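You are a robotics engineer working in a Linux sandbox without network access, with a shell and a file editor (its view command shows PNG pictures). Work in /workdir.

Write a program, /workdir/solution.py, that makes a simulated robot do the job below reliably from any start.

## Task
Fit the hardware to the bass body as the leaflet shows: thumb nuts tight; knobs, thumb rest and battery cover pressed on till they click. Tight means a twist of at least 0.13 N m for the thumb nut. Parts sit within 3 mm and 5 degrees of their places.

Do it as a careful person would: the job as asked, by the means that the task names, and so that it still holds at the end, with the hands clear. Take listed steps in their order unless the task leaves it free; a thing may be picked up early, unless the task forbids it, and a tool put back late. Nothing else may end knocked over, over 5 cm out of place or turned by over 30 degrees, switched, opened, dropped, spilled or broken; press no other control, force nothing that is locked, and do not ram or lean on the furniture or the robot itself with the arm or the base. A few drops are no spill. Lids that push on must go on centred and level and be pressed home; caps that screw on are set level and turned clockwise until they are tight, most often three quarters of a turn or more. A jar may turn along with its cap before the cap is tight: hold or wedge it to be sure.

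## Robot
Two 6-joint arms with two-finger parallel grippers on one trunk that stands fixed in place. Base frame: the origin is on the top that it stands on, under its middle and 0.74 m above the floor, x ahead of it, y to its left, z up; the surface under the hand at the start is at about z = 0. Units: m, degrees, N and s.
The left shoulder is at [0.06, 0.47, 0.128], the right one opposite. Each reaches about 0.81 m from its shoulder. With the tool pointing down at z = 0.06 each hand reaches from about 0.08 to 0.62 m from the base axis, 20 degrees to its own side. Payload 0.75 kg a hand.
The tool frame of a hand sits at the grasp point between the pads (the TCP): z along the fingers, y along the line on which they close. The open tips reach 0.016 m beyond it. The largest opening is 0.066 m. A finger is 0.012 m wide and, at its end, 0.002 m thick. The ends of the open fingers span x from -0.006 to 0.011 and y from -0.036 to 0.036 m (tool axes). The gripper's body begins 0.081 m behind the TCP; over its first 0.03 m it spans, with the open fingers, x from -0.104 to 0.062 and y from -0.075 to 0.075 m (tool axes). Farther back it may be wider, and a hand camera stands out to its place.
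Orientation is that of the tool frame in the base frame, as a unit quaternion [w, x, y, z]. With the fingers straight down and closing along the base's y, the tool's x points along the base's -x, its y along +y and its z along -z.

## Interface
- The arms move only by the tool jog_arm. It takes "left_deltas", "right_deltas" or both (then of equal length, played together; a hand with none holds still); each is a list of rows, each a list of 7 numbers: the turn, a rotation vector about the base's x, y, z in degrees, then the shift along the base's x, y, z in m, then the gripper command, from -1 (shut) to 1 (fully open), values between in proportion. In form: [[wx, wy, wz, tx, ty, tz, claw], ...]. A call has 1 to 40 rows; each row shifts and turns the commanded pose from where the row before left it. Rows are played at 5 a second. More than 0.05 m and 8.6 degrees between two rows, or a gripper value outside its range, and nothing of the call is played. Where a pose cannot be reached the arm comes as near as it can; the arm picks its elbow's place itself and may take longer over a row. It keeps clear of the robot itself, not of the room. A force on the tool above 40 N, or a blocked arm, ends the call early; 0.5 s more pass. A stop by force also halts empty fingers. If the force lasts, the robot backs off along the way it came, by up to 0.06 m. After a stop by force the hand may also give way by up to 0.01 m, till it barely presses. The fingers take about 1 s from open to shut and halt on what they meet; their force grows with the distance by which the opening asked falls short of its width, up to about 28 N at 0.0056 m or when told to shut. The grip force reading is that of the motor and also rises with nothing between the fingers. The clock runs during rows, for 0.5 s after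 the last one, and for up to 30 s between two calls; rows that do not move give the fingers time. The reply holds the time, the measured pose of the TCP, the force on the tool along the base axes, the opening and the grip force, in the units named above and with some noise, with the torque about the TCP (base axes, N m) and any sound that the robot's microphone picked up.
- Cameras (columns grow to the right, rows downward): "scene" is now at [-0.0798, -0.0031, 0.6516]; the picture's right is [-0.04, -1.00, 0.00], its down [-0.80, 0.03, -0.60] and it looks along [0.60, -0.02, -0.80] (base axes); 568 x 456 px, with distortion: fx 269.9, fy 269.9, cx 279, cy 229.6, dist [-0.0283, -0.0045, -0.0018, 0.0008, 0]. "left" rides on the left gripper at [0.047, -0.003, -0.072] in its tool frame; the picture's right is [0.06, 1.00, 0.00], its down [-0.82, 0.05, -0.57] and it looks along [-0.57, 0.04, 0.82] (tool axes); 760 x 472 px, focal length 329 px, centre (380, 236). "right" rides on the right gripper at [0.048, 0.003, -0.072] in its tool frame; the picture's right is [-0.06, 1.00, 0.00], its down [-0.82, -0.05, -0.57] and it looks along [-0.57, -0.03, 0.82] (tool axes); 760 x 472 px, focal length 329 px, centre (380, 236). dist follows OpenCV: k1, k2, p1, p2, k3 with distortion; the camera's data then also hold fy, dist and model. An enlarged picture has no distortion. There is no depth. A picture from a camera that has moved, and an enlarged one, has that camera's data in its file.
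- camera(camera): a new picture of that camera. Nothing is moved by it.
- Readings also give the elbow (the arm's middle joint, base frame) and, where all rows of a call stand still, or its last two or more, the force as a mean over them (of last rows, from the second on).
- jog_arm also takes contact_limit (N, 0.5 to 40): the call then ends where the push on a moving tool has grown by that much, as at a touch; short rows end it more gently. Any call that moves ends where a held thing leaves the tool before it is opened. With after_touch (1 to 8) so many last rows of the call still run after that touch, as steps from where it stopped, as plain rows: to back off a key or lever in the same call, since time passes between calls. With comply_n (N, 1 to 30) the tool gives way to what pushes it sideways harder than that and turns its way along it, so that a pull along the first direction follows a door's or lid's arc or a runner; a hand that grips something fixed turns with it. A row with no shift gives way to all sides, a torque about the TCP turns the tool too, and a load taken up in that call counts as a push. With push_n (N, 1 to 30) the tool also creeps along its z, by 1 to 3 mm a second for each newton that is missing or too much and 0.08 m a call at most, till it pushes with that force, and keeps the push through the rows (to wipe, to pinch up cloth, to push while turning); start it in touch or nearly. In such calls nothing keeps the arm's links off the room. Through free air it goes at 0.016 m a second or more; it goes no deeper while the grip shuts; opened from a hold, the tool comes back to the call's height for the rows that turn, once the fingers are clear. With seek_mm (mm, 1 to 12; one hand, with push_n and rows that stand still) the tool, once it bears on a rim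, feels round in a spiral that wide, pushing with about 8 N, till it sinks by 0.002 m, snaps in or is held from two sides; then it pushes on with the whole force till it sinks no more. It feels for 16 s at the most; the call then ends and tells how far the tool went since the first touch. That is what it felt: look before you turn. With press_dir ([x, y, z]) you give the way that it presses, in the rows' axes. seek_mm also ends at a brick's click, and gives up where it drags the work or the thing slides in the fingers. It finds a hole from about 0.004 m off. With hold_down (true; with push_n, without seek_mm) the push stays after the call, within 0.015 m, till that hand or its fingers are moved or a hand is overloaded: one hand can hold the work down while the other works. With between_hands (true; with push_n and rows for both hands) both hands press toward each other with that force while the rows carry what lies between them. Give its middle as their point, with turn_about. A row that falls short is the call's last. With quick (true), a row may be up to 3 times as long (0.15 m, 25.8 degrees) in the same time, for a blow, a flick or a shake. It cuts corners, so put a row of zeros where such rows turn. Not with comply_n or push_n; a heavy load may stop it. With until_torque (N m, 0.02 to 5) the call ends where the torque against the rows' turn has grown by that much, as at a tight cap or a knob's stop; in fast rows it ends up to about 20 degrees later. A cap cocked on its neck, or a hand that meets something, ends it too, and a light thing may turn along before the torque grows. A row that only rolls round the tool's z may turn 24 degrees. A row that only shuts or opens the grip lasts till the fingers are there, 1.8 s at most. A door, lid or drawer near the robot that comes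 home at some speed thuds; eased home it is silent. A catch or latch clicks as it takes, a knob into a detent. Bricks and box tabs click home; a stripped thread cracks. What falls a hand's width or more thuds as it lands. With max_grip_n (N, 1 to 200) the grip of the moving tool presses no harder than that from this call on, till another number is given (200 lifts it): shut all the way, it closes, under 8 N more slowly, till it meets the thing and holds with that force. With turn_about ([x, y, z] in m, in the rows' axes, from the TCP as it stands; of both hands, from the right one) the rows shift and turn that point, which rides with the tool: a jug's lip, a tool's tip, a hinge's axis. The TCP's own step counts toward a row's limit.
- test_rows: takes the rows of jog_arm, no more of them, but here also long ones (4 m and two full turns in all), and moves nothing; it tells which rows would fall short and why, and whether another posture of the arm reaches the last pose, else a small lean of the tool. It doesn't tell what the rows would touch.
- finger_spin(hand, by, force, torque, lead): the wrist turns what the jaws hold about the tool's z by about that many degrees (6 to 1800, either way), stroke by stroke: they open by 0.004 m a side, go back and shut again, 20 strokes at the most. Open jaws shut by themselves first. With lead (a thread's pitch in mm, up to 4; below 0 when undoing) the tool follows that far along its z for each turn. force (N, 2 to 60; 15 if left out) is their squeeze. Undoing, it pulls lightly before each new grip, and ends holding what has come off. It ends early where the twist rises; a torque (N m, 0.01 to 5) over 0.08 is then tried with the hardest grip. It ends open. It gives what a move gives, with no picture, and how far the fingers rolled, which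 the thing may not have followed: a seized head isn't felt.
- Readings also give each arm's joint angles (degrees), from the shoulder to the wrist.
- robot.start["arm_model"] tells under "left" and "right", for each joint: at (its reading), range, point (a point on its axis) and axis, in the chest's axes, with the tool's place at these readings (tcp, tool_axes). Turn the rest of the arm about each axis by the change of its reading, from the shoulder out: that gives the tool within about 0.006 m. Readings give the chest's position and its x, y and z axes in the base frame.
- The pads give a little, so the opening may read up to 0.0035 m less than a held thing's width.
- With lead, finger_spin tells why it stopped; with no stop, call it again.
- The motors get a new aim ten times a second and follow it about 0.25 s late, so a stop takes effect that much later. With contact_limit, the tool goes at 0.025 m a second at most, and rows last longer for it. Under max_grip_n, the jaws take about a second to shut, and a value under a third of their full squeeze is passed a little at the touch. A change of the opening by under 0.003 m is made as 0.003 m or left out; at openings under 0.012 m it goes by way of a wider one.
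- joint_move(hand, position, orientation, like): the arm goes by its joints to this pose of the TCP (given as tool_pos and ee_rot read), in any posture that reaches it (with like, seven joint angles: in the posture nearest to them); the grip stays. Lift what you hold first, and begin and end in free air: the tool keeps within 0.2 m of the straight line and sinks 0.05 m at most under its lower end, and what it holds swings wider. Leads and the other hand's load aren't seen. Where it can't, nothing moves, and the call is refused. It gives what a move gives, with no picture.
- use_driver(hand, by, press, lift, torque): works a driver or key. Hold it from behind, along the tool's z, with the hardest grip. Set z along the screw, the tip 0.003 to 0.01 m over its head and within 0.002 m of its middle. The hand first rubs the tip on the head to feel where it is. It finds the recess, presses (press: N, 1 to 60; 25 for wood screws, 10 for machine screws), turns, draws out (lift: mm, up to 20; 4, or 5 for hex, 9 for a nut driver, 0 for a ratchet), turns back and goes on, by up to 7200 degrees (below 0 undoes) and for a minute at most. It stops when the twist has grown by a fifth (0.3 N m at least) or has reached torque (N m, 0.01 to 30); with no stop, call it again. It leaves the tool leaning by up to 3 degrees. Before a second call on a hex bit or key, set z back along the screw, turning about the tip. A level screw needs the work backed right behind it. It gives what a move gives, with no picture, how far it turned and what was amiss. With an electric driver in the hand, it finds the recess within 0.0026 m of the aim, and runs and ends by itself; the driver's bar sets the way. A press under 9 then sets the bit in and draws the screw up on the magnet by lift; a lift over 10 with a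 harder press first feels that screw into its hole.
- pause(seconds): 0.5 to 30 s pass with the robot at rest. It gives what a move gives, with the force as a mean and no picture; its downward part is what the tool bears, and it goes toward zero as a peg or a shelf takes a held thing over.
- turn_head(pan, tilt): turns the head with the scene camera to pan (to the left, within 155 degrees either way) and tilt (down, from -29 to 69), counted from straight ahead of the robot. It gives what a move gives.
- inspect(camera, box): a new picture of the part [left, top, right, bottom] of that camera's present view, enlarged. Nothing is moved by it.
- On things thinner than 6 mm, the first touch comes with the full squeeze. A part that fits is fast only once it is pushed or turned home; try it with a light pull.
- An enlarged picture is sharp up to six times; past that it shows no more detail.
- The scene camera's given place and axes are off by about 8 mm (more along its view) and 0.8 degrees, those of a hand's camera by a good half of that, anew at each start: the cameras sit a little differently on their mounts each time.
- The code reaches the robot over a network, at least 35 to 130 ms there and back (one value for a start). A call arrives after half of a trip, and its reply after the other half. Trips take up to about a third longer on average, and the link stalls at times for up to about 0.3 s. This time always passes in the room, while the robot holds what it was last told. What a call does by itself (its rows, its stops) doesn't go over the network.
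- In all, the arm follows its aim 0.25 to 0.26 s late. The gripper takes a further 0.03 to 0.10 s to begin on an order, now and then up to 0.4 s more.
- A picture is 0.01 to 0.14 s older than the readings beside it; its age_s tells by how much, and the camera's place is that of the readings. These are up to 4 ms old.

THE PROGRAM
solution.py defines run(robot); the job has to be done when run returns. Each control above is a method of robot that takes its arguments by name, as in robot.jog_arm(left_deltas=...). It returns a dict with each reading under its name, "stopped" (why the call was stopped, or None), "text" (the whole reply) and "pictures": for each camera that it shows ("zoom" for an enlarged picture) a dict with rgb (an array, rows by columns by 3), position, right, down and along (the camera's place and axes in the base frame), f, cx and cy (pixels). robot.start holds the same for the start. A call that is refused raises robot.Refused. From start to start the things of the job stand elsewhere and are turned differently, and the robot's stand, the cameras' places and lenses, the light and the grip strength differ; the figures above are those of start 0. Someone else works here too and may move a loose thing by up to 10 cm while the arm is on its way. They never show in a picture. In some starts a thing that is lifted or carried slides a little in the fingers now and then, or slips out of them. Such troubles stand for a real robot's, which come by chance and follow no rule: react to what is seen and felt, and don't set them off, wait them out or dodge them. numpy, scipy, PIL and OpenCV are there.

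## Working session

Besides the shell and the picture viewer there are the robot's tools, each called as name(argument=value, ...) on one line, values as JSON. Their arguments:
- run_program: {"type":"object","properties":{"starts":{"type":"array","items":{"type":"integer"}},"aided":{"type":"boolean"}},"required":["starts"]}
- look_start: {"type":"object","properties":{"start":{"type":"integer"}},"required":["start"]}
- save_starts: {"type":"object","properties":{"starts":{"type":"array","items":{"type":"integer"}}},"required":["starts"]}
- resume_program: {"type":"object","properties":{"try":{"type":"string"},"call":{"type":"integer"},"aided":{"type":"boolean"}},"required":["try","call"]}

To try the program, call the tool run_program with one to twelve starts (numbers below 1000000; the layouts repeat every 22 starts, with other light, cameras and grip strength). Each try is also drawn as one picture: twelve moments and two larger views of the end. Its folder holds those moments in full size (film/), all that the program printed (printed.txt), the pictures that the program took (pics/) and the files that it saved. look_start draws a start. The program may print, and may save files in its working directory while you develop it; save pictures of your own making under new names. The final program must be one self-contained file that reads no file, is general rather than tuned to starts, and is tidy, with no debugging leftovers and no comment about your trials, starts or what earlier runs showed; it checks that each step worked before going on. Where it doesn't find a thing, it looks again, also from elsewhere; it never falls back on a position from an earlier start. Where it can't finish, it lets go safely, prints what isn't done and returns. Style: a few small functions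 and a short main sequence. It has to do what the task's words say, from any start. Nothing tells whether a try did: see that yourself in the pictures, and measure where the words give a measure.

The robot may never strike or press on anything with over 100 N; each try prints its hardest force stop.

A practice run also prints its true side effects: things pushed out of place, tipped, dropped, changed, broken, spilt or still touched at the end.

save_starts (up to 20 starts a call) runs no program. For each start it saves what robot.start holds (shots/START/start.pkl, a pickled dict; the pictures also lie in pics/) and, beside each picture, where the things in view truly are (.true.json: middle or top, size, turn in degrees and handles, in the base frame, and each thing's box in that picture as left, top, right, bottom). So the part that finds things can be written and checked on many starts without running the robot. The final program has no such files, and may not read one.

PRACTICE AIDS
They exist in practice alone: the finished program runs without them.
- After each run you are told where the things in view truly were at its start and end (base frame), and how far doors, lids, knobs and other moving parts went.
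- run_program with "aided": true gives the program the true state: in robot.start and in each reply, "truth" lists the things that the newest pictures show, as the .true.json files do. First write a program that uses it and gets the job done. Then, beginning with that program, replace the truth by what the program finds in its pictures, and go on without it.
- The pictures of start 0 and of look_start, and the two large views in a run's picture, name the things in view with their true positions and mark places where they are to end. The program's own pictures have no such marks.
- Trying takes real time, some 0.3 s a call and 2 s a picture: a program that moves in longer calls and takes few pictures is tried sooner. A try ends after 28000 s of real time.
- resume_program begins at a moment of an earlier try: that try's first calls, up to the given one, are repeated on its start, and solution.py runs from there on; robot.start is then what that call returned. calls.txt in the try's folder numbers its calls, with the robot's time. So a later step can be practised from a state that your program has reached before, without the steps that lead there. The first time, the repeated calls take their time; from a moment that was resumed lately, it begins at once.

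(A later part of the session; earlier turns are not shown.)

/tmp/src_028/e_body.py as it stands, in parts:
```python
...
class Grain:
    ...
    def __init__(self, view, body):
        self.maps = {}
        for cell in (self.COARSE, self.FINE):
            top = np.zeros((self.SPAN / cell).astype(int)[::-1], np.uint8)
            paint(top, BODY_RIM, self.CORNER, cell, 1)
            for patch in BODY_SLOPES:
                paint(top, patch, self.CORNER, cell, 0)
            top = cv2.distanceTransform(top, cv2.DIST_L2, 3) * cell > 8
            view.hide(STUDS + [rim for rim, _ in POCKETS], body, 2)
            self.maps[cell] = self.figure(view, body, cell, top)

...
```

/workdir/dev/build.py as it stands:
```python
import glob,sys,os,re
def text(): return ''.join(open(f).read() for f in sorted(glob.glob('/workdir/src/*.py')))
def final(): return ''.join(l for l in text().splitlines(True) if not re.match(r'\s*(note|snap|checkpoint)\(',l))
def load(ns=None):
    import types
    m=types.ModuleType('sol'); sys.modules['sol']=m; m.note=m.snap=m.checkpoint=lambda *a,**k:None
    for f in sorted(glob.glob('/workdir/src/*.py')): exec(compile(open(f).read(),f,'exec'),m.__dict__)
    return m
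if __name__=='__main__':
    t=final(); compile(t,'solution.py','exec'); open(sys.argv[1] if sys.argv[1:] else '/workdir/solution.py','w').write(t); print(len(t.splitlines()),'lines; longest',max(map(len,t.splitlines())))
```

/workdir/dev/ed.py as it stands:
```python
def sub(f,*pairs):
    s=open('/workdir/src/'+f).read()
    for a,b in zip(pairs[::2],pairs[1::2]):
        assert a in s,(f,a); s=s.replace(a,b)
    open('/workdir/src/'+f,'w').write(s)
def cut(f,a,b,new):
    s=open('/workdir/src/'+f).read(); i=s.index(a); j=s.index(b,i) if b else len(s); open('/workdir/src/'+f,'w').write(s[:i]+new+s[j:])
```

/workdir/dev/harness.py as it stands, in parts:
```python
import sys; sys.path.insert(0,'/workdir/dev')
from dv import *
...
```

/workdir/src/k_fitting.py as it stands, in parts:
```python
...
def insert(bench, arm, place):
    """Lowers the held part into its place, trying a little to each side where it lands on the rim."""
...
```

```bash
cd /workdir; grep -n -B3 -A3 'BODY_SLOPES\|RECESSES' src/*.py | cut -c1-160; python3 - <<'E'
import sys; sys.path.insert(0,'/workdir/dev')
from ed import *
sub('e_body.py','for patch in BODY_SLOPES:','for patch in (NECK_POCKET[0] * [1, 1.04, 1], BODY_SLOPE):')
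E
cat > dev/lint.py <<'E'
import sys,dis,builtins,types,re; sys.path.insert(0,'/workdir/dev')
import build
m=build.load(); t=build.text(); used=set()
def walk(c):
    for i in dis.get_instructions(c):
        if i.opname in('LOAD_GLOBAL','LOAD_NAME','LOAD_ATTR'): used.add(i.argval)
        if i.opname=='LOAD_GLOBAL' and i.argval not in m.__dict__ and not hasattr(builtins,i.argval): print('UNDEFINED',i.argval,c.co_name)
    for k in c.co_consts:
        if isinstance(k,types.CodeType): walk(k)
walk(compile(t,'x','exec')); used.clear(); walk(compile(build.final(),'x','exec'))
print('unused:',[n for n in list(m.__dict__)+re.findall(r'    def (\w+)',t) if n not in used and not n.startswith('__') and n not in('run','note','snap','checkpoint')])
print('long:',[l[:40] for l in build.final().splitlines() if len(l)>120])
E
python3 dev/lint.py
```

```text
src/e_body.py-88-        for cell in (self.COARSE, self.FINE):
src/e_body.py-89-            top = np.zeros((self.SPAN / cell).astype(int)[::-1], np.uint8)
src/e_body.py-90-            paint(top, BODY_RIM, self.CORNER, cell, 1)
src/e_body.py:91:            for patch in BODY_SLOPES:
src/e_body.py-92-                paint(top, patch, self.CORNER, cell, 0)
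src/e_body.py-93-            top = cv2.distanceTransform(top, cv2.DIST_L2, 3) * cell > 8
src/e_body.py-94-            view.hide(STUDS + [rim for rim, _ in POCKETS], body, 2)
unused: ['misses', 'crease', 'shortfall', 'misses', 'would_scrape']
long: ['    starts = search(view, kind.shape, [u', '    flat = right_way_round(view, kind, r', '        self.call("joint_move", hand=sel', '        stopped = self.play([np.zeros(6)', '                    onward = np.minimum(', '    joints = arm.solve(np.array([moved(t', '    fits += [refine(view, kind.shape, vi', '        own += costs + relief.cramp(arm,']
```

run_program(starts=[34,41,27,37,23,25,45,46,47,52], aided=true)

```text
start 34: the program ran to its end; ended at 2413 s after 1289 calls; force stops 0; side effects: none; picture: runs/030_start34/film.png
truly, at the start (base frame, m): bass body middle [0.297, -0.011, 0.028], turned -177.0 degrees; pickup middle [0.656, 0.265, 0.014], turned -4.0 degrees; pickup middle [0.242, 0.344, 0.014], turned -153.0 degrees; preamp module middle [0.522, 0.277, 0.009], turned 16.0 degrees; block battery middle [0.445, 0.441, 0.009], turned -174.0 degrees; bridge plate middle [0.356, -0.314, 0.006], turned 96.0 degrees; saddle middle [0.506, -0.53, 0.009], turned -87.0 degrees; saddle middle [0.529, -0.403, 0.009], turned -104.0 degrees; saddle middle [0.341, -0.416, 0.009], turned -97.0 degrees; saddle middle [0.556, -0.49, 0.009], turned 178.0 degrees; control plate middle [0.639, -0.438, 0.016], turned -99.0 degrees; battery cover middle [0.291, 0.201, 0.006], turned 163.0 degrees; thumb rest middle [0.343, 0.317, 0.008], turned -94.0 degrees; dome knob middle [0.448, 0.215, 0.009], turned -51.0 degrees; dome knob middle [0.392, 0.262, 0.009], turned 72.0 degrees; dome knob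 middle [0.543, 0.337, 0.009], turned 47.0 degrees
truly, at the end (base frame, m): bass body middle [0.293, -0.018, 0.028], turned -170.0 degrees; pickup middle [0.243, -0.031, 0.04], turned 9.0 degrees; pickup middle [0.327, -0.017, 0.04], turned -170.0 degrees; bridge plate middle [0.153, -0.047, 0.046], turned -170.0 degrees; saddle middle [0.154, -0.056, 0.053], turned 10.0 degrees; saddle middle [0.151, -0.037, 0.053], turned 9.0 degrees; saddle middle [0.148, -0.018, 0.053], turned -171.0 degrees; saddle middle [0.157, -0.074, 0.053], turned -170.0 degrees; control plate middle [0.188, 0.062, 0.044], turned 10.0 degrees; battery cover middle [0.245, -0.13, 0.043], turned 9.0 degrees; thumb rest middle [0.324, -0.088, 0.048], turned -170.0 degrees; dome knob middle [0.188, 0.062, 0.059], turned -170.0 degrees; dome knob middle [0.226, 0.068, 0.059], turned -68.0 degrees; dome knob middle [0.151, 0.056, 0.059], turned 26.0 degrees; thumb nut middle [0.162, -0.103, 0.053], turned 57.0 degrees; thumb nut middle [0.118, 0.05, 0.056], turned 50.0 degrees
All parts are fitted.
calls 1289 robot s 2413.3 real 3586 cpu 173 MB 452

start 41: the program ran to its end; ended at 2244 s after 1141 calls; force stops 0; side effects: none; picture: runs/030_start41/film.png
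truly, at the start (base frame, m): bass body middle [0.289, -0.063, 0.028], turned -1.0 degrees; pickup middle [0.4, 0.237, 0.014], turned -117.0 degrees; pickup middle [0.254, 0.362, 0.014], turned -21.0 degrees; preamp module middle [0.498, 0.31, 0.009], turned -159.0 degrees; block battery middle [0.557, 0.385, 0.009], turned 12.0 degrees; bridge plate middle [0.322, -0.589, 0.006], turned -87.0 degrees; saddle middle [0.17, -0.415, 0.009], turned -74.0 degrees; saddle middle [0.464, -0.325, 0.009], turned -156.0 degrees; saddle middle [0.465, -0.256, 0.009], turned -114.0 degrees; saddle middle [0.652, -0.288, 0.009], turned 93.0 degrees; control plate middle [0.317, -0.324, 0.016], turned -172.0 degrees; battery cover middle [0.394, 0.397, 0.006], turned -12.0 degrees; thumb rest middle [0.569, 0.292, 0.008], turned -86.0 degrees; dome knob middle [0.292, 0.127, 0.009], turned 136.0 degrees; dome knob middle [0.44, 0.138, 0.009], turned -155.0 degrees; dome knob middle [0.325, 0.342, 0.009], turned 25.0 degrees
truly, at the end (base frame, m): bass body middle [0.288, -0.066, 0.028], turned -4.0 degrees; pickup middle [0.255, -0.059, 0.04], turned 176.0 degrees; pickup middle [0.34, -0.065, 0.04], turned 176.0 degrees; bridge plate middle [0.432, -0.071, 0.046], turned -4.0 degrees; saddle middle [0.433, -0.043, 0.053], turned 176.0 degrees; saddle middle [0.431, -0.081, 0.053], turned 176.0 degrees; saddle middle [0.429, -0.1, 0.053], turned -4.0 degrees; saddle middle [0.432, -0.062, 0.053], turned 176.0 degrees; control plate middle [0.37, -0.168, 0.044], turned 176.0 degrees; battery cover middle [0.361, 0.032, 0.043], turned -4.0 degrees; thumb rest middle [0.275, 0.01, 0.048], turned 176.0 degrees; dome knob middle [0.332, -0.165, 0.059], turned -16.0 degrees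; dome knob middle [0.37, -0.168, 0.059], turned 68.0 degrees; dome knob middle [0.408, -0.171, 0.059], turned -129.0 degrees; thumb nut middle [0.427, -0.129, 0.053], turned 177.0 degrees; thumb nut middle [0.299, -0.163, 0.056], turned 157.0 degrees
All parts are fitted.
calls 1141 robot s 2243.7 real 3199 cpu 149 MB 587

start 27: the program ran to its end; ended at 1355 s after 519 calls; force stops 0; side effects: none; picture: runs/030_start27/film.png
truly, at the start (base frame, m): bass body middle [0.367, -0.018, 0.028], turned -87.0 degrees; pickup middle [0.278, 0.248, 0.014], turned -113.0 degrees; pickup middle [0.293, 0.352, 0.014], turned -114.0 degrees; preamp module middle [0.393, 0.45, 0.009], turned 139.0 degrees; block battery middle [0.275, 0.471, 0.009], turned -85.0 degrees; bridge plate middle [0.518, -0.444, 0.006], turned 127.0 degrees; saddle middle [0.156, -0.119, 0.009], turned 79.0 degrees; saddle middle [0.402, -0.499, 0.009], turned -166.0 degrees; saddle middle [0.671, -0.334, 0.009], turned 45.0 degrees; saddle middle [0.325, -0.408, 0.009], turned 43.0 degrees; control plate middle [0.255, -0.527, 0.016], turned -114.0 degrees; battery cover middle [0.495, 0.359, 0.006], turned 148.0 degrees; thumb rest middle [0.425, 0.266, 0.008], turned 6.0 degrees; dome knob middle [0.079, 0.151, 0.009], turned 62.0 degrees; dome knob middle [0.543, 0.241, 0.009], turned -141.0 degrees; dome knob middle [0.374, 0.225, 0.009], turned -97.0 degrees
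truly, at the end (base frame, m): bass body middle [0.367, -0.019, 0.028], turned -87.0 degrees; pickup middle [0.37, 0.015, 0.04], turned -87.0 degrees; pickup middle [0.374, -0.07, 0.04], turned 93.0 degrees; preamp module middle [0.275, -0.112, 0.017], turned 93.0 degrees; block battery middle [0.473, -0.078, 0.027], turned -87.0 degrees; bridge plate middle [0.518, -0.444, 0.006], turned 127.0 degrees; saddle middle [0.156, -0.119, 0.009], turned 79.0 degrees; saddle middle [0.402, -0.499, 0.009], turned -166.0 degrees; saddle middle [0.671, -0.334, 0.009], turned 45.0 degrees; saddle middle [0.325, -0.408, 0.009], turned 43.0 degrees; control plate middle [0.11, -0.216, 0.019], turned -56.0 degrees; battery cover middle [0.495, 0.359, 0.006], turned 148.0 degrees; thumb rest middle [0.425, 0.266, 0.008], turned 6.0 degrees; dome knob middle [0.079, 0.151, 0.009], turned 62.0 degrees; dome knob middle [0.543, 0.241, 0.009], turned -141.0 degrees; dome knob middle [0.374, 0.225, 0.009], turned -97.0 degrees
Not fitted: control plate, bridge plate, thumb nut, thumb nut, thumb nut, thumb nut, saddle, saddle, saddle, saddle, knob, knob, knob, thumb rest, battery cover
calls 519 robot s 1354.5 real 1761 cpu 346 MB 501

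start 37: the program ran to its end; ended at 2080 s after 1049 calls; force stops 0; side effects: none; picture: runs/030_start37/film.png
truly, at the start (base frame, m): bass body middle [0.261, 0.005, 0.028], turned 81.0 degrees; pickup middle [0.435, 0.333, 0.014], turned -165.0 degrees; pickup middle [0.47, 0.465, 0.014], turned 159.0 degrees; preamp module middle [0.212, 0.276, 0.009], turned 49.0 degrees; block battery middle [0.617, 0.243, 0.009], turned 163.0 degrees; bridge plate middle [0.357, -0.274, 0.006], turned -99.0 degrees; saddle middle [0.529, -0.49, 0.009], turned 12.0 degrees; saddle middle [0.437, -0.392, 0.009], turned -52.0 degrees; saddle middle [0.477, -0.47, 0.009], turned -11.0 degrees; saddle middle [0.617, -0.293, 0.009], turned -19.0 degrees; control plate middle [0.264, -0.424, 0.016], turned -5.0 degrees; battery cover middle [0.295, 0.375, 0.006], turned 11.0 degrees; thumb rest middle [0.524, 0.257, 0.008], turned -31.0 degrees; dome knob middle [0.599, 0.4, 0.009], turned 53.0 degrees; dome knob middle [0.354, 0.327, 0.009], turned 1.0 degrees; dome knob middle [0.223, 0.331, 0.009], turned -157.0 degrees
truly, at the end (base frame, m): bass body middle [0.259, 0.004, 0.028], turned 80.0 degrees; pickup middle [0.249, -0.029, 0.04], turned -100.0 degrees; pickup middle [0.264, 0.054, 0.04], turned 80.0 degrees; bridge plate middle [0.278, 0.145, 0.046], turned 80.0 degrees; saddle middle [0.251, 0.149, 0.053], turned -100.0 degrees; saddle middle [0.288, 0.143, 0.053], turned 80.0 degrees; saddle middle [0.269, 0.146, 0.053], turned -99.0 degrees; saddle middle [0.307, 0.14, 0.053], turned -100.0 degrees; control plate middle [0.369, 0.076, 0.044], turned 80.0 degrees; battery cover middle [0.169, 0.085, 0.043], turned -100.0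 degrees; thumb rest middle [0.183, -0.002, 0.048], turned -99.0 degrees; dome knob middle [0.376, 0.113, 0.059], turned 74.0 degrees; dome knob middle [0.363, 0.038, 0.059], turned -130.0 degrees; dome knob middle [0.369, 0.076, 0.059], turned 102.0 degrees; thumb nut middle [0.357, 0.005, 0.056], turned 19.0 degrees; thumb nut middle [0.381, 0.147, 0.056], turned -166.0 degrees
All parts are fitted.
calls 1049 robot s 2079.5 real 3215 cpu 184 MB 627

start 23: the program ran to its end; ended at 1832 s after 960 calls; force stops 0; side effects: none; picture: runs/030_start23/film.png
truly, at the start (base frame, m): bass body middle [0.366, 0.002, 0.028], turned -89.0 degrees; pickup middle [0.625, 0.341, 0.014], turned 6.0 degrees; pickup middle [0.364, 0.336, 0.014], turned -56.0 degrees; preamp module middle [0.58, 0.24, 0.009], turned -145.0 degrees; block battery middle [0.505, 0.456, 0.009], turned 172.0 degrees; bridge plate middle [0.604, -0.361, 0.006], turned 147.0 degrees; saddle middle [0.365, -0.413, 0.009], turned 41.0 degrees; saddle middle [0.309, -0.305, 0.009], turned 69.0 degrees; saddle middle [0.188, -0.193, 0.009], turned -34.0 degrees; saddle middle [0.452, -0.402, 0.009], turned 17.0 degrees; control plate middle [0.118, -0.276, 0.016], turned 102.0 degrees; battery cover middle [0.525, 0.321, 0.006], turned -95.0 degrees; thumb rest middle [0.11, 0.159, 0.008], turned -83.0 degrees; dome knob middle [0.326, 0.264, 0.009], turned 96.0 degrees; dome knob middle [0.176, 0.188, 0.009], turned 100.0 degrees; dome knob middle [0.347, 0.441, 0.009], turned -2.0 degrees
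truly, at the end (base frame, m): bass body middle [0.364, -0.001, 0.028], turned -90.0 degrees; pickup middle [0.368, -0.052, 0.04], turned -90.0 degrees; pickup middle [0.368, 0.033, 0.04], turned -90.0 degrees; block battery middle [0.467, -0.065, 0.027], turned -90.0 degrees; bridge plate middle [0.368, -0.144, 0.046], turned -90.0 degrees; saddle middle [0.397, -0.144, 0.053], turned 91.0 degrees; saddle middle [0.359, -0.144, 0.053], turned 90.0 degrees; saddle middle [0.34, -0.144, 0.053], turned -90.0 degrees; saddle middle [0.378, -0.144, 0.053], turned 91.0 degrees; control plate middle [0.268, -0.09, 0.044], turned 90.0 degrees; battery cover middle [0.466, -0.066, 0.043], turned 90.0 degrees; thumb rest middle [0.438, 0.018, 0.048], turned -90.0 degrees; dome knob middle [0.268, -0.09, 0.059], turned 72.0 degrees; dome knob middle [0.268, -0.052, 0.059], turned 102.0 degrees; dome knob middle [0.268, -0.128, 0.059], turned -29.0 degrees; thumb nut middle [0.427, -0.144, 0.053], turned -73.0 degrees
All parts are fitted.
calls 960 robot s 1831.8 real 2733 cpu 157 MB 443

start 25: the program ran to its end; ended at 1883 s after 961 calls; force stops 0; side effects: none; picture: runs/030_start25/film.png
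truly, at the start (base frame, m): bass body middle [0.358, 0.004, 0.028], turned -89.0 degrees; pickup middle [0.406, 0.31, 0.014], turned -18.0 degrees; pickup middle [0.213, 0.35, 0.014], turned -7.0 degrees; preamp module middle [0.512, 0.273, 0.009], turned -79.0 degrees; block battery middle [0.284, 0.275, 0.009], turned 43.0 degrees; bridge plate middle [0.213, -0.447, 0.006], turned 124.0 degrees; saddle middle [0.381, -0.528, 0.009], turned -157.0 degrees; saddle middle [0.471, -0.376, 0.009], turned 9.0 degrees; saddle middle [0.446, -0.242, 0.009], turned -120.0 degrees; saddle middle [0.475, -0.324, 0.009], turned -150.0 degrees; control plate middle [0.081, -0.177, 0.016], turned 32.0 degrees; battery cover middle [0.361, 0.464, 0.006], turned -153.0 degrees; thumb rest middle [0.107, -0.022, 0.008], turned -44.0 degrees; dome knob middle [0.332, 0.361, 0.009], turned 134.0 degrees; dome knob middle [0.283, 0.339, 0.009], turned 124.0 degrees; dome knob middle [0.605, 0.224, 0.009], turned -112.0 degrees
truly, at the end (base frame, m): bass body middle [0.354, -0.001, 0.028], turned -90.0 degrees; pickup middle [0.359, 0.033, 0.04], turned 90.0 degrees; pickup middle [0.358, -0.052, 0.04], turned -90.0 degrees; block battery middle [0.456, -0.066, 0.027], turned -90.0 degrees; bridge plate middle [0.357, -0.144, 0.046], turned 90.0 degrees; saddle middle [0.386, -0.144, 0.053], turned 90.0 degrees; saddle middle [0.367, -0.143, 0.053], turned -91.0 degrees; saddle middle [0.329, -0.143, 0.053], turned -90.0 degrees; saddle middle [0.348, -0.143, 0.053], turned -90.0 degrees; control plate middle [0.257, -0.09, 0.044], turned 90.0 degrees; battery cover middle [0.456, -0.067, 0.043], turned -90.0 degrees; thumb rest middle [0.428, 0.017, 0.048], turned 90.0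 degrees; dome knob middle [0.257, -0.09, 0.059], turned 45.0 degrees; dome knob middle [0.257, -0.052, 0.059], turned 35.0 degrees; dome knob middle [0.257, -0.128, 0.059], turned 127.0 degrees; thumb nut middle [0.299, -0.144, 0.053], turned -62.0 degrees
All parts are fitted.
calls 961 robot s 1883.0 real 2888 cpu 159 MB 490

start 45: the program ran to its end; ended at 91 s after 45 calls; force stops 0; side effects: none; picture: runs/030_start45/film.png
truly, at the start (base frame, m): bass body middle [0.366, 0.002, 0.028], turned -89.0 degrees; pickup middle [0.624, 0.341, 0.014], turned 6.0 degrees; pickup middle [0.363, 0.336, 0.014], turned -56.0 degrees; preamp module middle [0.58, 0.24, 0.009], turned -145.0 degrees; block battery middle [0.505, 0.456, 0.009], turned 172.0 degrees; bridge plate middle [0.604, -0.36, 0.006], turned 147.0 degrees; saddle middle [0.365, -0.412, 0.009], turned 41.0 degrees; saddle middle [0.309, -0.305, 0.009], turned 69.0 degrees; saddle middle [0.188, -0.193, 0.009], turned -34.0 degrees; saddle middle [0.452, -0.401, 0.009], turned 17.0 degrees; control plate middle [0.119, -0.276, 0.016], turned 102.0 degrees; battery cover middle [0.525, 0.321, 0.006], turned -94.0 degrees; thumb rest middle [0.11, 0.159, 0.008], turned -83.0 degrees; dome knob middle [0.326, 0.264, 0.009], turned 96.0 degrees; dome knob middle [0.176, 0.188, 0.009], turned 100.0 degrees; dome knob middle [0.346, 0.441, 0.009], turned -2.0 degrees
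truly, at the end (base frame, m): bass body middle [0.366, 0.002, 0.028], turned -89.0 degrees; pickup middle [0.624, 0.341, 0.014], turned 6.0 degrees; pickup middle [0.363, 0.336, 0.014], turned -56.0 degrees; preamp module middle [0.58, 0.24, 0.009], turned -145.0 degrees; block battery middle [0.505, 0.456, 0.009], turned 172.0 degrees; bridge plate middle [0.604, -0.36, 0.006], turned 147.0 degrees; saddle middle [0.365, -0.412, 0.009], turned 41.0 degrees; saddle middle [0.309, -0.305, 0.009], turned 69.0 degrees; saddle middle [0.188, -0.193, 0.009], turned -34.0 degrees; saddle middle [0.452, -0.401, 0.009], turned 17.0 degrees; control plate middle [0.119, -0.276, 0.016], turned 102.0 degrees; battery cover middle [0.525, 0.321, 0.006], turned -94.0 degrees; thumb rest middle [0.11, 0.159, 0.008], turned -83.0 degrees; dome knob middle [0.326, 0.264, 0.009], turned 96.0 degrees; dome knob middle [0.176, 0.188, 0.009], turned 100.0 degrees; dome knob middle [0.346, 0.441, 0.009], turned -2.0 degrees
l
    advance(bench, part, place)
    ~~~~~~~^^^^^^^^^^^^^^^^^^^^
  File "/workdir/src/m_main.py", line 80, in advance
    leg = Planner(bench.relief(part), bench.arms, part).next_leg(bench.body @ seat_of(bench, kind, place))
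                                                                              ~~~~~~~^^^^^^^^^^^^^^^^^^^^
  File "/workdir/src/k_fitting.py", line 18, in seat_of
    return place if plate is None else plate.place @ inverse(plate.kind.places[0]) @ place
                                       ~~~~~~~~~~~~^~~~~~~~~~~~~~~~~~~~~~~~~~~~~~~
ValueError: matmul: Input operand 0 does not have enough dimensions (has 0, gufunc core with signature (n?,k),(k,m?)->(n?,m?) requires 1)

calls 45 robot s 91.1 real 206 cpu 35 MB 242

start 46: the program ran to its end; ended at 1099 s after 431 calls; force stops 0; side effects: none; picture: runs/030_start46/film.png
truly, at the start (base frame, m): bass body middle [0.376, 0.029, 0.028], turned -90.0 degrees; pickup middle [0.195, 0.386, 0.014], turned 178.0 degrees; pickup middle [0.31, 0.308, 0.014], turned -78.0 degrees; preamp module middle [0.458, 0.28, 0.009], turned 36.0 degrees; block battery middle [0.611, 0.506, 0.009], turned -157.0 degrees; bridge plate middle [0.436, -0.221, 0.006], turned -89.0 degrees; saddle middle [0.56, -0.386, 0.009], turned 39.0 degrees; saddle middle [0.252, -0.371, 0.009], turned -148.0 degrees; saddle middle [0.198, -0.231, 0.009], turned -126.0 degrees; saddle middle [0.25, -0.482, 0.009], turned 161.0 degrees; control plate middle [0.317, -0.33, 0.016], turned -88.0 degrees; battery cover middle [0.312, 0.518, 0.006], turned -149.0 degrees; thumb rest middle [0.096, 0.22, 0.008], turned -85.0 degrees; dome knob middle [0.578, 0.376, 0.009], turned -140.0 degrees; dome knob middle [0.425, 0.37, 0.009], turned 90.0 degrees; dome knob middle [0.478, 0.482, 0.009], turned 98.0 degrees
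truly, at the end (base frame, m): bass body middle [0.376, 0.029, 0.028], turned -90.0 degrees; pickup middle [0.195, 0.386, 0.014], turned 178.0 degrees; pickup middle [0.372, 0.118, 0.054], turned 74.0 degrees; preamp module middle [0.458, 0.28, 0.009], turned 36.0 degrees; block battery middle [0.19, 0.005, 0.009], turned 179.0 degrees; bridge plate middle [0.436, -0.221, 0.006], turned -89.0 degrees; saddle middle [0.56, -0.386, 0.009], turned 39.0 degrees; saddle middle [0.252, -0.371, 0.009], turned -148.0 degrees; saddle middle [0.198, -0.231, 0.009], turned -126.0 degrees; saddle middle [0.25, -0.482, 0.009], turned 161.0 degrees; control plate middle [0.309, -0.223, 0.029], turned -84.0 degrees; battery cover middle [0.312, 0.518, 0.006], turned -149.0 degrees; thumb rest middle [0.096, 0.22, 0.008], turned -85.0 degrees; dome knob middle [0.578, 0.376, 0.009], turned -140.0 degrees; dome knob middle [0.425, 0.37, 0.009], turned 90.0 degrees; dome knob middle [0.478, 0.482, 0.009], turned 98.0 degrees
l
    advance(bench, part, place)
    ~~~~~~~^^^^^^^^^^^^^^^^^^^^
  File "/workdir/src/m_main.py", line 80, in advance
    leg = Planner(bench.relief(part), bench.arms, part).next_leg(bench.body @ seat_of(bench, kind, place))
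                                                                              ~~~~~~~^^^^^^^^^^^^^^^^^^^^
  File "/workdir/src/k_fitting.py", line 18, in seat_of
    return place if plate is None else plate.place @ inverse(plate.kind.places[0]) @ place
                                       ~~~~~~~~~~~~^~~~~~~~~~~~~~~~~~~~~~~~~~~~~~~
ValueError: matmul: Input operand 0 does not have enough dimensions (has 0, gufunc core with signature (n?,k),(k,m?)->(n?,m?) requires 1)

calls 431 robot s 1098.7 real 1375 cpu 313 MB 439

start 47: the program ran to its end; ended at 350 s after 146 calls; force stops 0; side effects: none; picture: runs/030_start47/film.png
truly, at the start (base frame, m): bass body middle [0.358, 0.005, 0.028], turned -89.0 degrees; pickup middle [0.406, 0.311, 0.014], turned -18.0 degrees; pickup middle [0.212, 0.35, 0.014], turned -7.0 degrees; preamp module middle [0.512, 0.273, 0.009], turned -79.0 degrees; block battery middle [0.284, 0.275, 0.009], turned 43.0 degrees; bridge plate middle [0.213, -0.446, 0.006], turned 124.0 degrees; saddle middle [0.381, -0.528, 0.009], turned -157.0 degrees; saddle middle [0.471, -0.376, 0.009], turned 9.0 degrees; saddle middle [0.446, -0.242, 0.009], turned -120.0 degrees; saddle middle [0.475, -0.324, 0.009], turned -150.0 degrees; control plate middle [0.081, -0.177, 0.016], turned 32.0 degrees; battery cover middle [0.361, 0.464, 0.006], turned -153.0 degrees; thumb rest middle [0.107, -0.022, 0.008], turned -44.0 degrees; dome knob middle [0.332, 0.361, 0.009], turned 134.0 degrees; dome knob middle [0.283, 0.34, 0.009], turned 124.0 degrees; dome knob middle [0.605, 0.224, 0.009], turned -112.0 degrees
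truly, at the end (base frame, m): bass body middle [0.358, 0.005, 0.028], turned -89.0 degrees; pickup middle [0.406, 0.311, 0.014], turned -18.0 degrees; pickup middle [0.212, 0.35, 0.014], turned -7.0 degrees; preamp module middle [0.512, 0.273, 0.009], turned -79.0 degrees; block battery middle [0.284, 0.275, 0.009], turned 43.0 degrees; bridge plate middle [0.213, -0.446, 0.006], turned 124.0 degrees; saddle middle [0.381, -0.528, 0.009], turned -157.0 degrees; saddle middle [0.471, -0.376, 0.009], turned 9.0 degrees; saddle middle [0.446, -0.242, 0.009], turned -120.0 degrees; saddle middle [0.475, -0.324, 0.009], turned -150.0 degrees; control plate middle [0.081, -0.177, 0.016], turned 32.0 degrees; battery cover middle [0.361, 0.464, 0.006], turned -153.0 degrees; thumb rest middle [0.186, 0.047, 0.008], turned -180.0 degrees; dome knob middle [0.332, 0.361, 0.009], turned 134.0 degrees; dome knob middle [0.283, 0.34, 0.009], turned 124.0 degrees; dome knob middle [0.605, 0.224, 0.009], turned -112.0 degrees
l
    advance(bench, part, place)
    ~~~~~~~^^^^^^^^^^^^^^^^^^^^
  File "/workdir/src/m_main.py", line 80, in advance
    leg = Planner(bench.relief(part), bench.arms, part).next_leg(bench.body @ seat_of(bench, kind, place))
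                                                                              ~~~~~~~^^^^^^^^^^^^^^^^^^^^
  File "/workdir/src/k_fitting.py", line 18, in seat_of
    return place if plate is None else plate.place @ inverse(plate.kind.places[0]) @ place
                                       ~~~~~~~~~~~~^~~~~~~~~~~~~~~~~~~~~~~~~~~~~~~
ValueError: matmul: Input operand 0 does not have enough dimensions (has 0, gufunc core with signature (n?,k),(k,m?)->(n?,m?) requires 1)

calls 146 robot s 349.8 real 447 cpu 62 MB 252

start 52: the program ran to its end; ended at 723 s after 346 calls; force stops 0; side effects: none; picture: runs/030_start52/film.png
truly, at the start (base frame, m): bass body middle [0.277, -0.024, 0.028], turned -3.0 degrees; pickup middle [0.25, 0.465, 0.014], turned 106.0 degrees; pickup middle [0.255, 0.282, 0.014], turned -59.0 degrees; preamp module middle [0.526, 0.2, 0.009], turned -170.0 degrees; block battery middle [0.427, 0.358, 0.009], turned -29.0 degrees; bridge plate middle [0.4, -0.318, 0.006], turned -83.0 degrees; saddle middle [0.428, -0.411, 0.009], turned 87.0 degrees; saddle middle [0.501, -0.479, 0.009], turned 41.0 degrees; saddle middle [0.439, -0.502, 0.009], turned -52.0 degrees; saddle middle [0.573, -0.366, 0.009], turned 102.0 degrees; control plate middle [0.226, -0.384, 0.016], turned 149.0 degrees; battery cover middle [0.457, 0.285, 0.006], turned 69.0 degrees; thumb rest middle [0.374, 0.234, 0.008], turned 30.0 degrees; dome knob middle [0.647, 0.412, 0.009], turned 61.0 degrees; dome knob middle [0.551, 0.282, 0.009], turned 28.0 degrees; dome knob middle [0.395, 0.448, 0.009], turned 140.0 degrees
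truly, at the end (base frame, m): bass body middle [0.277, -0.024, 0.028], turned -3.0 degrees; pickup middle [0.25, 0.465, 0.014], turned 106.0 degrees; pickup middle [0.255, 0.282, 0.014], turned -59.0 degrees; preamp module middle [0.278, -0.197, 0.009], turned -47.0 degrees; block battery middle [0.427, 0.358, 0.009], turned -29.0 degrees; bridge plate middle [0.394, -0.259, 0.006], turned -120.0 degrees; saddle middle [0.428, -0.411, 0.009], turned 87.0 degrees; saddle middle [0.501, -0.479, 0.009], turned 41.0 degrees; saddle middle [0.439, -0.502, 0.009], turned -52.0 degrees; saddle middle [0.573, -0.366, 0.009], turned 102.0 degrees; control plate middle [0.226, -0.384, 0.016], turned 149.0 degrees; battery cover middle [0.293, 0.16, 0.006], turned -1.0 degrees; thumb rest middle [0.374, 0.234, 0.008], turned 30.0 degrees; dome knob middle [0.647, 0.412, 0.009], turned 61.0 degrees; dome knob middle [0.551, 0.282, 0.009], turned 28.0 degrees; dome knob middle [0.395, 0.448, 0.009], turned 140.0 degrees
l
    advance(bench, part, place)
    ~~~~~~~^^^^^^^^^^^^^^^^^^^^
  File "/workdir/src/m_main.py", line 80, in advance
    leg = Planner(bench.relief(part), bench.arms, part).next_leg(bench.body @ seat_of(bench, kind, place))
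                                                                              ~~~~~~~^^^^^^^^^^^^^^^^^^^^
  File "/workdir/src/k_fitting.py", line 18, in seat_of
    return place if plate is None else plate.place @ inverse(plate.kind.places[0]) @ place
                                       ~~~~~~~~~~~~^~~~~~~~~~~~~~~~~~~~~~~~~~~~~~~
ValueError: matmul: Input operand 0 does not have enough dimensions (has 0, gufunc core with signature (n?,k),(k,m?)->(n?,m?) requires 1)

calls 346 robot s 722.8 real 902 cpu 108 MB 588
```

```bash
cd /workdir; cp -r src /tmp/src_030; python3 dev/rep.py 030_ | cut -c1-1100; sed -n '/CK 4/,$p' runs/030_start27/log.txt | grep -vE ' body | settle' | cut -c1-150 | head -24; grep -h -A14 'control plate DROP' runs/030_start46/log.txt | grep -E 'TRUTH|examine'| cut -c1-150
```

```text
030_start23 1821s | 0@45 bayL0~ bayR4 <61:battery battery is not where it was> ex bayR4 P0 | 1@121 prpL8 P0 | 2@164 pipL0 | 3@187 pipL0~ pipR0 | 4@223 coeR0 | 5@244 breR0 | 6@267 thtR0 TT7 | 7@343 thtR0 TT5 | 8@414 thtR0 TT15 | 9@500 thtR0 TT13 | 10@607 saeR0 | 11@628 saeR0 | 12@652 saeR0 | 13@675 saeR0 | 14@696 knbL0 P1 | 15@727 knbL0~ knbR0 o o o P1 | 16@807 knbL0~ knbR0 P1 | 17@854 thtL4 P0 P1 | 18@899 barL0~ barR0 P1
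030_start25 1872s | 0@45 bayL0~ bayR0 <60:battery battery is not where it was> ex bayL0~ bayR0 P0 | 1@130 prpL0~ prpR0 P0 | 2@179 pipL0 | 3@206 pipL0~ pipR0 | 4@241 coeR0 | 5@259 breR0 | 6@281 thtR0 TT4 | 7@356 thtR0 TT5 | 8@428 thtR0 TT6 | 9@505 thtR16~ thtR0 TT13 | 10@615 saeR0 | 11@636 saeR0 | 12@658 saeR0 | 13@679 saeR0 | 14@703 knbL0 P1 | 15@736 knbL0~ knbR0 P1 | 16@784 knbL16~ knbR0 P1 | 17@833 thtL4 o o o P0 P1 | 18@911 barL0~ barR0 P1
030_start27 1028s | 0@45 bayL0~ bayR0 <61:battery battery is not where it was> ex bayR0 P0 | 1@120 prpL0~ prpR0 P0 | 2@167 pipL0 | 3@188 pipL0~ pipR0 | 4@220 coeR0 <228:control plate held thing left tool> ex coeR0^ ex !self ex
220 480s CK 4
220 480s LEG control plate right 37.80 0.00 fit (249.7 -528.5 0.0 66.4°) (270.2 -113.3 28.0 92.9°) 0.00
223 487s   sight control plate 0.72 0.21 0.73 [ 0.22 -0.11 -0.3 ] [1.43 2.27 0.25]
225 494s   down [-0.07  0.07  0.31] [-0.13 -0.27 -0.18]
226 495s   grip 37.50 37.80 24.90 [-0.09  0.01  0.32] [ 0.03 -0.28  0.25]
228 500s    > jog_arm stopped in row 5 (right hand): the held thing left the tool 
228 500s TROUBLE control plate stopped in row 5 (right hand): the held thing left the tool; the commanded pose is now the measured one
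245 518s   again [0. 0. 0.] [0. 0. 0.]
259 548s   examine control plate 0.58 0.38 0.79 (222.5 -555.4 10.0 -116.3°) 60.48 -7.16
261 557s   examine control plate 0.68 0.55 0.82 (240.6 -520.8 11.5 -116.3°) 61.34 -5.56
261 557s LEG control plate right 32.00 0.00 turn (238.4 -521.2 17.0 -116.3°) (120.1 -210.3 18.9 -56.3°) 1.63
263 568s   sight control plate 0.80 0.27 0.76 [ 1.22  1.6  -0.01] [ 2.01  0.65 -6.66]
265 574s   down [ 0.16 -0.04  0.14] [ 0.04 -0.89  0.04]
266 576s   grip 31.90 32.00 24.70 [-0.08 -0.04 -0.  ] [ 0.24 -1.39  0.28]
269 583s   held 0.70 0.71 0.69 [-1.86 -0.42 -0.14] [ 0.48 -0.14 -0.37] [-1.95 -0.78 -0.17] [ 0.42 -0.15 -0.14]
271 588s   laid [-0.14  0.39 -0.18] [-0.39  1.19 -1.14]
285 607s   again [0. 0. 0.] [0. 0. 0.]
303 660s   examine control plate 0.59 0.11 0.61 (116.8 -257.0 50.0 123.5°) 67.81 32.35
314 690s   fitted control plate 0.18 0.66 [ 0.05 -0.16 -0.63] [0.03 0.2  6.27]
366 859s    > jog_arm  {'right hand out of reach, ': "row 34 (row 34: the arm would meet the robot's body; short by 0.027 m and 2.0 degrees)"}
411 991s   examine control plate 0.44 0.19 0.69 (609.3 -267.3 1.4 178.0°) 0.02 1.36
419 1028s   examine control plate 0.10 0.06 0.34 (542.0 57.6 39.2 115.7°) 0.00 39.17
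136 308s   TRUTHS [([310.0, -223.0, 29.0], 16)]
145 324s   examine control plate 0.81 0.71 0.73 (315.1 -213.9 14.0 -83.5°) 15.73 -10.74
158 346s   examine control plate 0.81 0.71 0.78 (315.3 -213.9 13.8 -83.5°) 15.71 -10.98
162 356s   examine control plate 0.80 0.73 0.78 (315.2 -214.0 13.8 96.5°) 15.66 -10.99
166 369s   examine control plate 0.81 0.71 0.76 (315.2 -213.7 13.7 96.5°) 15.68 -11.34
170 380s   examine control plate 0.80 0.68 0.77 (315.1 -213.5 13.9 -83.5°) 15.82 -11.08
174 394s   examine control plate 0.81 0.68 0.75 (314.9 -213.9 13.8 96.4°) 15.77 -10.96
176 401s   examine control plate 0.82 0.78 0.71 (315.4 -214.1 13.4 96.4°) 15.48 -11.61
182 418s   examine control plate 0.56 0.34 0.72 (311.3 -178.0 23.0 -84.0°) 14.29 -12.00
184 426s   examine control plate 0.81 0.67 0.72 (315.2 -213.8 13.7 -83.5°) 15.68 -11.34Traceback (most recent call last):
  File "/workdir/dev/rep.py", line 11, in <module>
    g=re.match(r'LEG (.*) (left|right) (\S+) (\S+) (True|False|fit|relay|turn)',x); w=g[1][:2]+g[1][-1]+g[2][0].upper()+f'{float(g[4]):.0f}'+('' if g[5] in('True','fit') else '^' if g[5]=='turn' else '~')
                                                                                      ~^^^
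TypeError: 'NoneType' object is not subscriptable
```

```bash
cd /workdir; ls; wc -l src/*.py; cat dev/rep.py; cat solution.py; ls tries | tail -30
```

```text
dev
pics
runs
shots
solution.py
src
start0
    87 src/a_geometry.py
    57 src/b_shapes.py
   225 src/c_edges.py
   121 src/d_kit.py
   167 src/e_body.py
   183 src/f_parts.py
   210 src/g_arm.py
   390 src/h_plan.py
   249 src/i_bench.py
   119 src/j_handle.py
   288 src/k_fitting.py
   144 src/l_search.py
   131 src/m_main.py
  2371 total
import sys,re,glob
for run in sys.argv[1:]:
  for d in sorted(glob.glob(f'/workdir/runs/{run}*')):
    L=open(d+'/log.txt').read().split('\n'); out=[]; cur=None; last=None
    for l in L:
        m=re.match(r'(\d+) (\d+)s (.*)',l)
        if not m: continue
        n,t,x=m.groups(); x=x.strip(); w=None
        if x.startswith('CK'): w=f'| {x[3:]}@{n}'
        elif x.startswith('LEG'):
            g=re.match(r'LEG (.*) (left|right) (\S+) (\S+) (True|False|fit|relay|turn)',x); w=g[1][:2]+g[1][-1]+g[2][0].upper()+f'{float(g[4]):.0f}'+('' if g[5] in('True','fit') else '^' if g[5]=='turn' else '~')
        elif x.startswith('OUT'): w='o'
        elif x.startswith('pressed'): w='P'+x.split()[1]
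        elif x.startswith('tighten'): w='T'+x.split()[1][0]+x.split()[2].split('.')[0]
        elif x.startswith(('TROUBLE','NOT PUT')): w=f'<{n}:'+re.sub(r'stopped in row \d+ \(\w+ hand\): |; the commanded.*|the ','',x[8:])[-38:]+'>'
        elif 'leant' in x: w=f'!LEANT{n}'
        elif 'would meet' in x: w='!self'
        elif 'out of reach' in x: w='!reach'
        elif 'heard' in x and 'snap' not in x: w='!'+x.split("'heard': ")[1][:14]
        elif x.startswith('examine'): w='ex'
        if w and (w!=last or w=='o'): out.append(w)
        last=w or last
    print(d.split('/')[-1],t+'s',' '.join(out)[:1800]+(' CRASH' if any('Traceback' in l for l in L) else ''))
import sys,os; sys.path.insert(0,'/workdir/dev')
import harness as H
T={45:['knob','thumb nut','saddle','battery','thumb rest','battery cover','preamp','knob'],
   47:['thumb rest','knob','battery cover','pickup','thumb nut','preamp','saddle','control plate'],
   52:['battery cover','preamp','bridge plate','knob','battery','thumb nut','pickup','thumb rest'],
   46:['pickup','control plate','battery','saddle','knob','bridge plate','thumb nut','battery cover']}
def run(robot):
    n=int(os.getcwd().split('start')[-1].split('/')[0]); H.S.TIME_ALLOWED=3100
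    H.main(robot,lambda rb:H.trials(rb,n,T[n]) if n in T else H.S.run(rb))ls: cannot access 'tries': No such file or directory
```

```bash
cd /workdir; cat src/a_geometry.py src/b_shapes.py
```

```text
"""Fits the hardware to the bass body in the leaflet's order.

Lengths are in mm and angles in radians unless a name says otherwise. Poses are 4 x 4 matrices.
"""
from contextlib import suppress
from dataclasses import dataclass, field, replace
from itertools import product

import cv2
import numpy as np
from scipy import ndimage, optimize
from scipy.spatial.transform import Rotation

DEG = np.pi / 180
UP = np.array([0.0, 0.0, 1.0])


class Trouble(Exception):
    """A step did not work."""


class OutOfTime(Exception):
    """The job has taken far longer than it should."""


# ---------------------------------------------------------------- poses

def pose_of(rotation=None, position=(0, 0, 0)):
    pose = np.eye(4)
    if rotation is not None:
        pose[:3, :3] = rotation
    pose[:3, 3] = position
    return pose


def turn(vector):
    return cv2.Rodrigues(np.array(vector, float))[0]


def upright(x=0.0, y=0.0, z=0.0, yaw=0.0):
    return pose_of(turn([0, 0, yaw]), (x, y, z))


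def twist(step):
    """The pose that turns by step[:3] and shifts by step[3:]."""
    return pose_of(turn(step[:3]), step[3:])


def inverse(pose):
    return pose_of(pose[:3, :3].T, -pose[:3, :3].T @ pose[:3, 3])


def carry(pose, points):
    """Points moved by a pose, or by each of several."""
    shift = pose[:3, 3] if pose.ndim == 2 else pose[..., None, :3, 3]
    return np.asarray(points, float) @ np.swapaxes(pose[..., :3, :3], -1, -2) + shift


def gap(goal, pose):
    """The turn and the shift, in the outer frame's axes, that take pose to goal."""
    return np.r_[Rotation.from_matrix(goal[:3, :3] @ pose[:3, :3].T).as_rotvec(), goal[:3, 3] - pose[:3, 3]]


def moved(pose, step):
    """The pose after a turn about its own origin and a shift, both in the outer frame's axes."""
    return pose_of(turn(step[:3]) @ pose[:3, :3], pose[:3, 3] + step[3:])


def raised(pose, height):
    return pose_of(pose[:3, :3], pose[:3, 3] + height * UP)


def yaw_of(pose):
    return np.arctan2(pose[1, 0], pose[0, 0])


def tilt_of(pose):
    return np.arccos(np.clip(pose[..., 2, 2], -1, 1))


def norm(vector):
    return float(np.linalg.norm(vector))


def spread(turn_deg, shift):
    """Standard deviations of a pose; each argument is one number or three."""
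    return np.r_[np.broadcast_to(turn_deg, 3) * DEG, np.broadcast_to(shift, 3)]


# ---------------------------------------------------------------- shapes

def loop(length, width, radius, z, x=0.0, y=0.0):
    """The corners of a level rectangle with rounded corners, anticlockwise."""
    radius = max(min(radius, length / 2, width / 2), 0.01)
    arc = np.linspace(0, np.pi / 2, int(2 + 2.5 * np.sqrt(radius)))
    points = []
    for quarter, signs in enumerate(((1, 1), (-1, 1), (-1, -1), (1, -1))):
        angles = arc + quarter * np.pi / 2
        middle = np.array([x, y]) + np.array(signs) * [length / 2 - radius, width / 2 - radius]
        points.append(middle + radius * np.c_[np.cos(angles), np.sin(angles)])
    points = np.vstack(points)
    return np.c_[points, np.full(len(points), z)]


def circle(diameter, z, x=0.0, y=0.0):
    return loop(diameter, diameter, diameter / 2, z, x, y)


def block(length, width, radius, bottom, top, fillet=0.0, x=0.0, y=0.0):
    """Points whose hull is an upright block with rounded corners and a filleted top."""
    loops = [loop(length, width, radius, bottom, x, y)]
    for angle in np.linspace(0, np.pi / 2, 4 if fillet else 1):
        inset = fillet * (1 - np.cos(angle))
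        loops.append(loop(length - 2 * inset, width - 2 * inset, radius - inset,
                          top - fillet * (1 - np.sin(angle)), x, y))
    return np.vstack(loops)


def post(diameter, bottom, top, fillet=0.0, x=0.0, y=0.0):
    return block(diameter, diameter, diameter / 2, bottom, top, fillet, x, y)


@dataclass
class Shape:
    """Convex solids from the lowest up, and closed lines on faces that look up and on faces that look down."""
    solids: list
    marks: list = field(default_factory=list)
    under: list = field(default_factory=list)
    mouth: np.ndarray = None  # a corner of the mouth of the pocket that it is sunk in


def fingers(opening):
    """The two finger wedges in the tool frame."""
    wedge = np.array([(-1.85, 0.27, 15.5), (8.15, 0.27, 15.5), (-1.85, 1.9, 15.5), (8.15, 1.9, 15.5),
                      (19.4, 6.3, -38), (19.4, 23.3, -38), (-18.9, 4.4, -38), (-18.9, 23.3, -38)])
    wedge[:, 1] += opening / 2
    return [wedge, wedge * [1, -1, 1]]


def knuckles(opening):
    """The thick upper parts of the fingers in the tool frame."""
    knuckle = np.array([(x, y + opening / 2, z) for x, z in ((20, -36), (-19, -36), (32, -47), (-26, -55), (30, -58))
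                        for y in (4.5, 26)])
    return [knuckle, knuckle * [1, -1, 1]]
```

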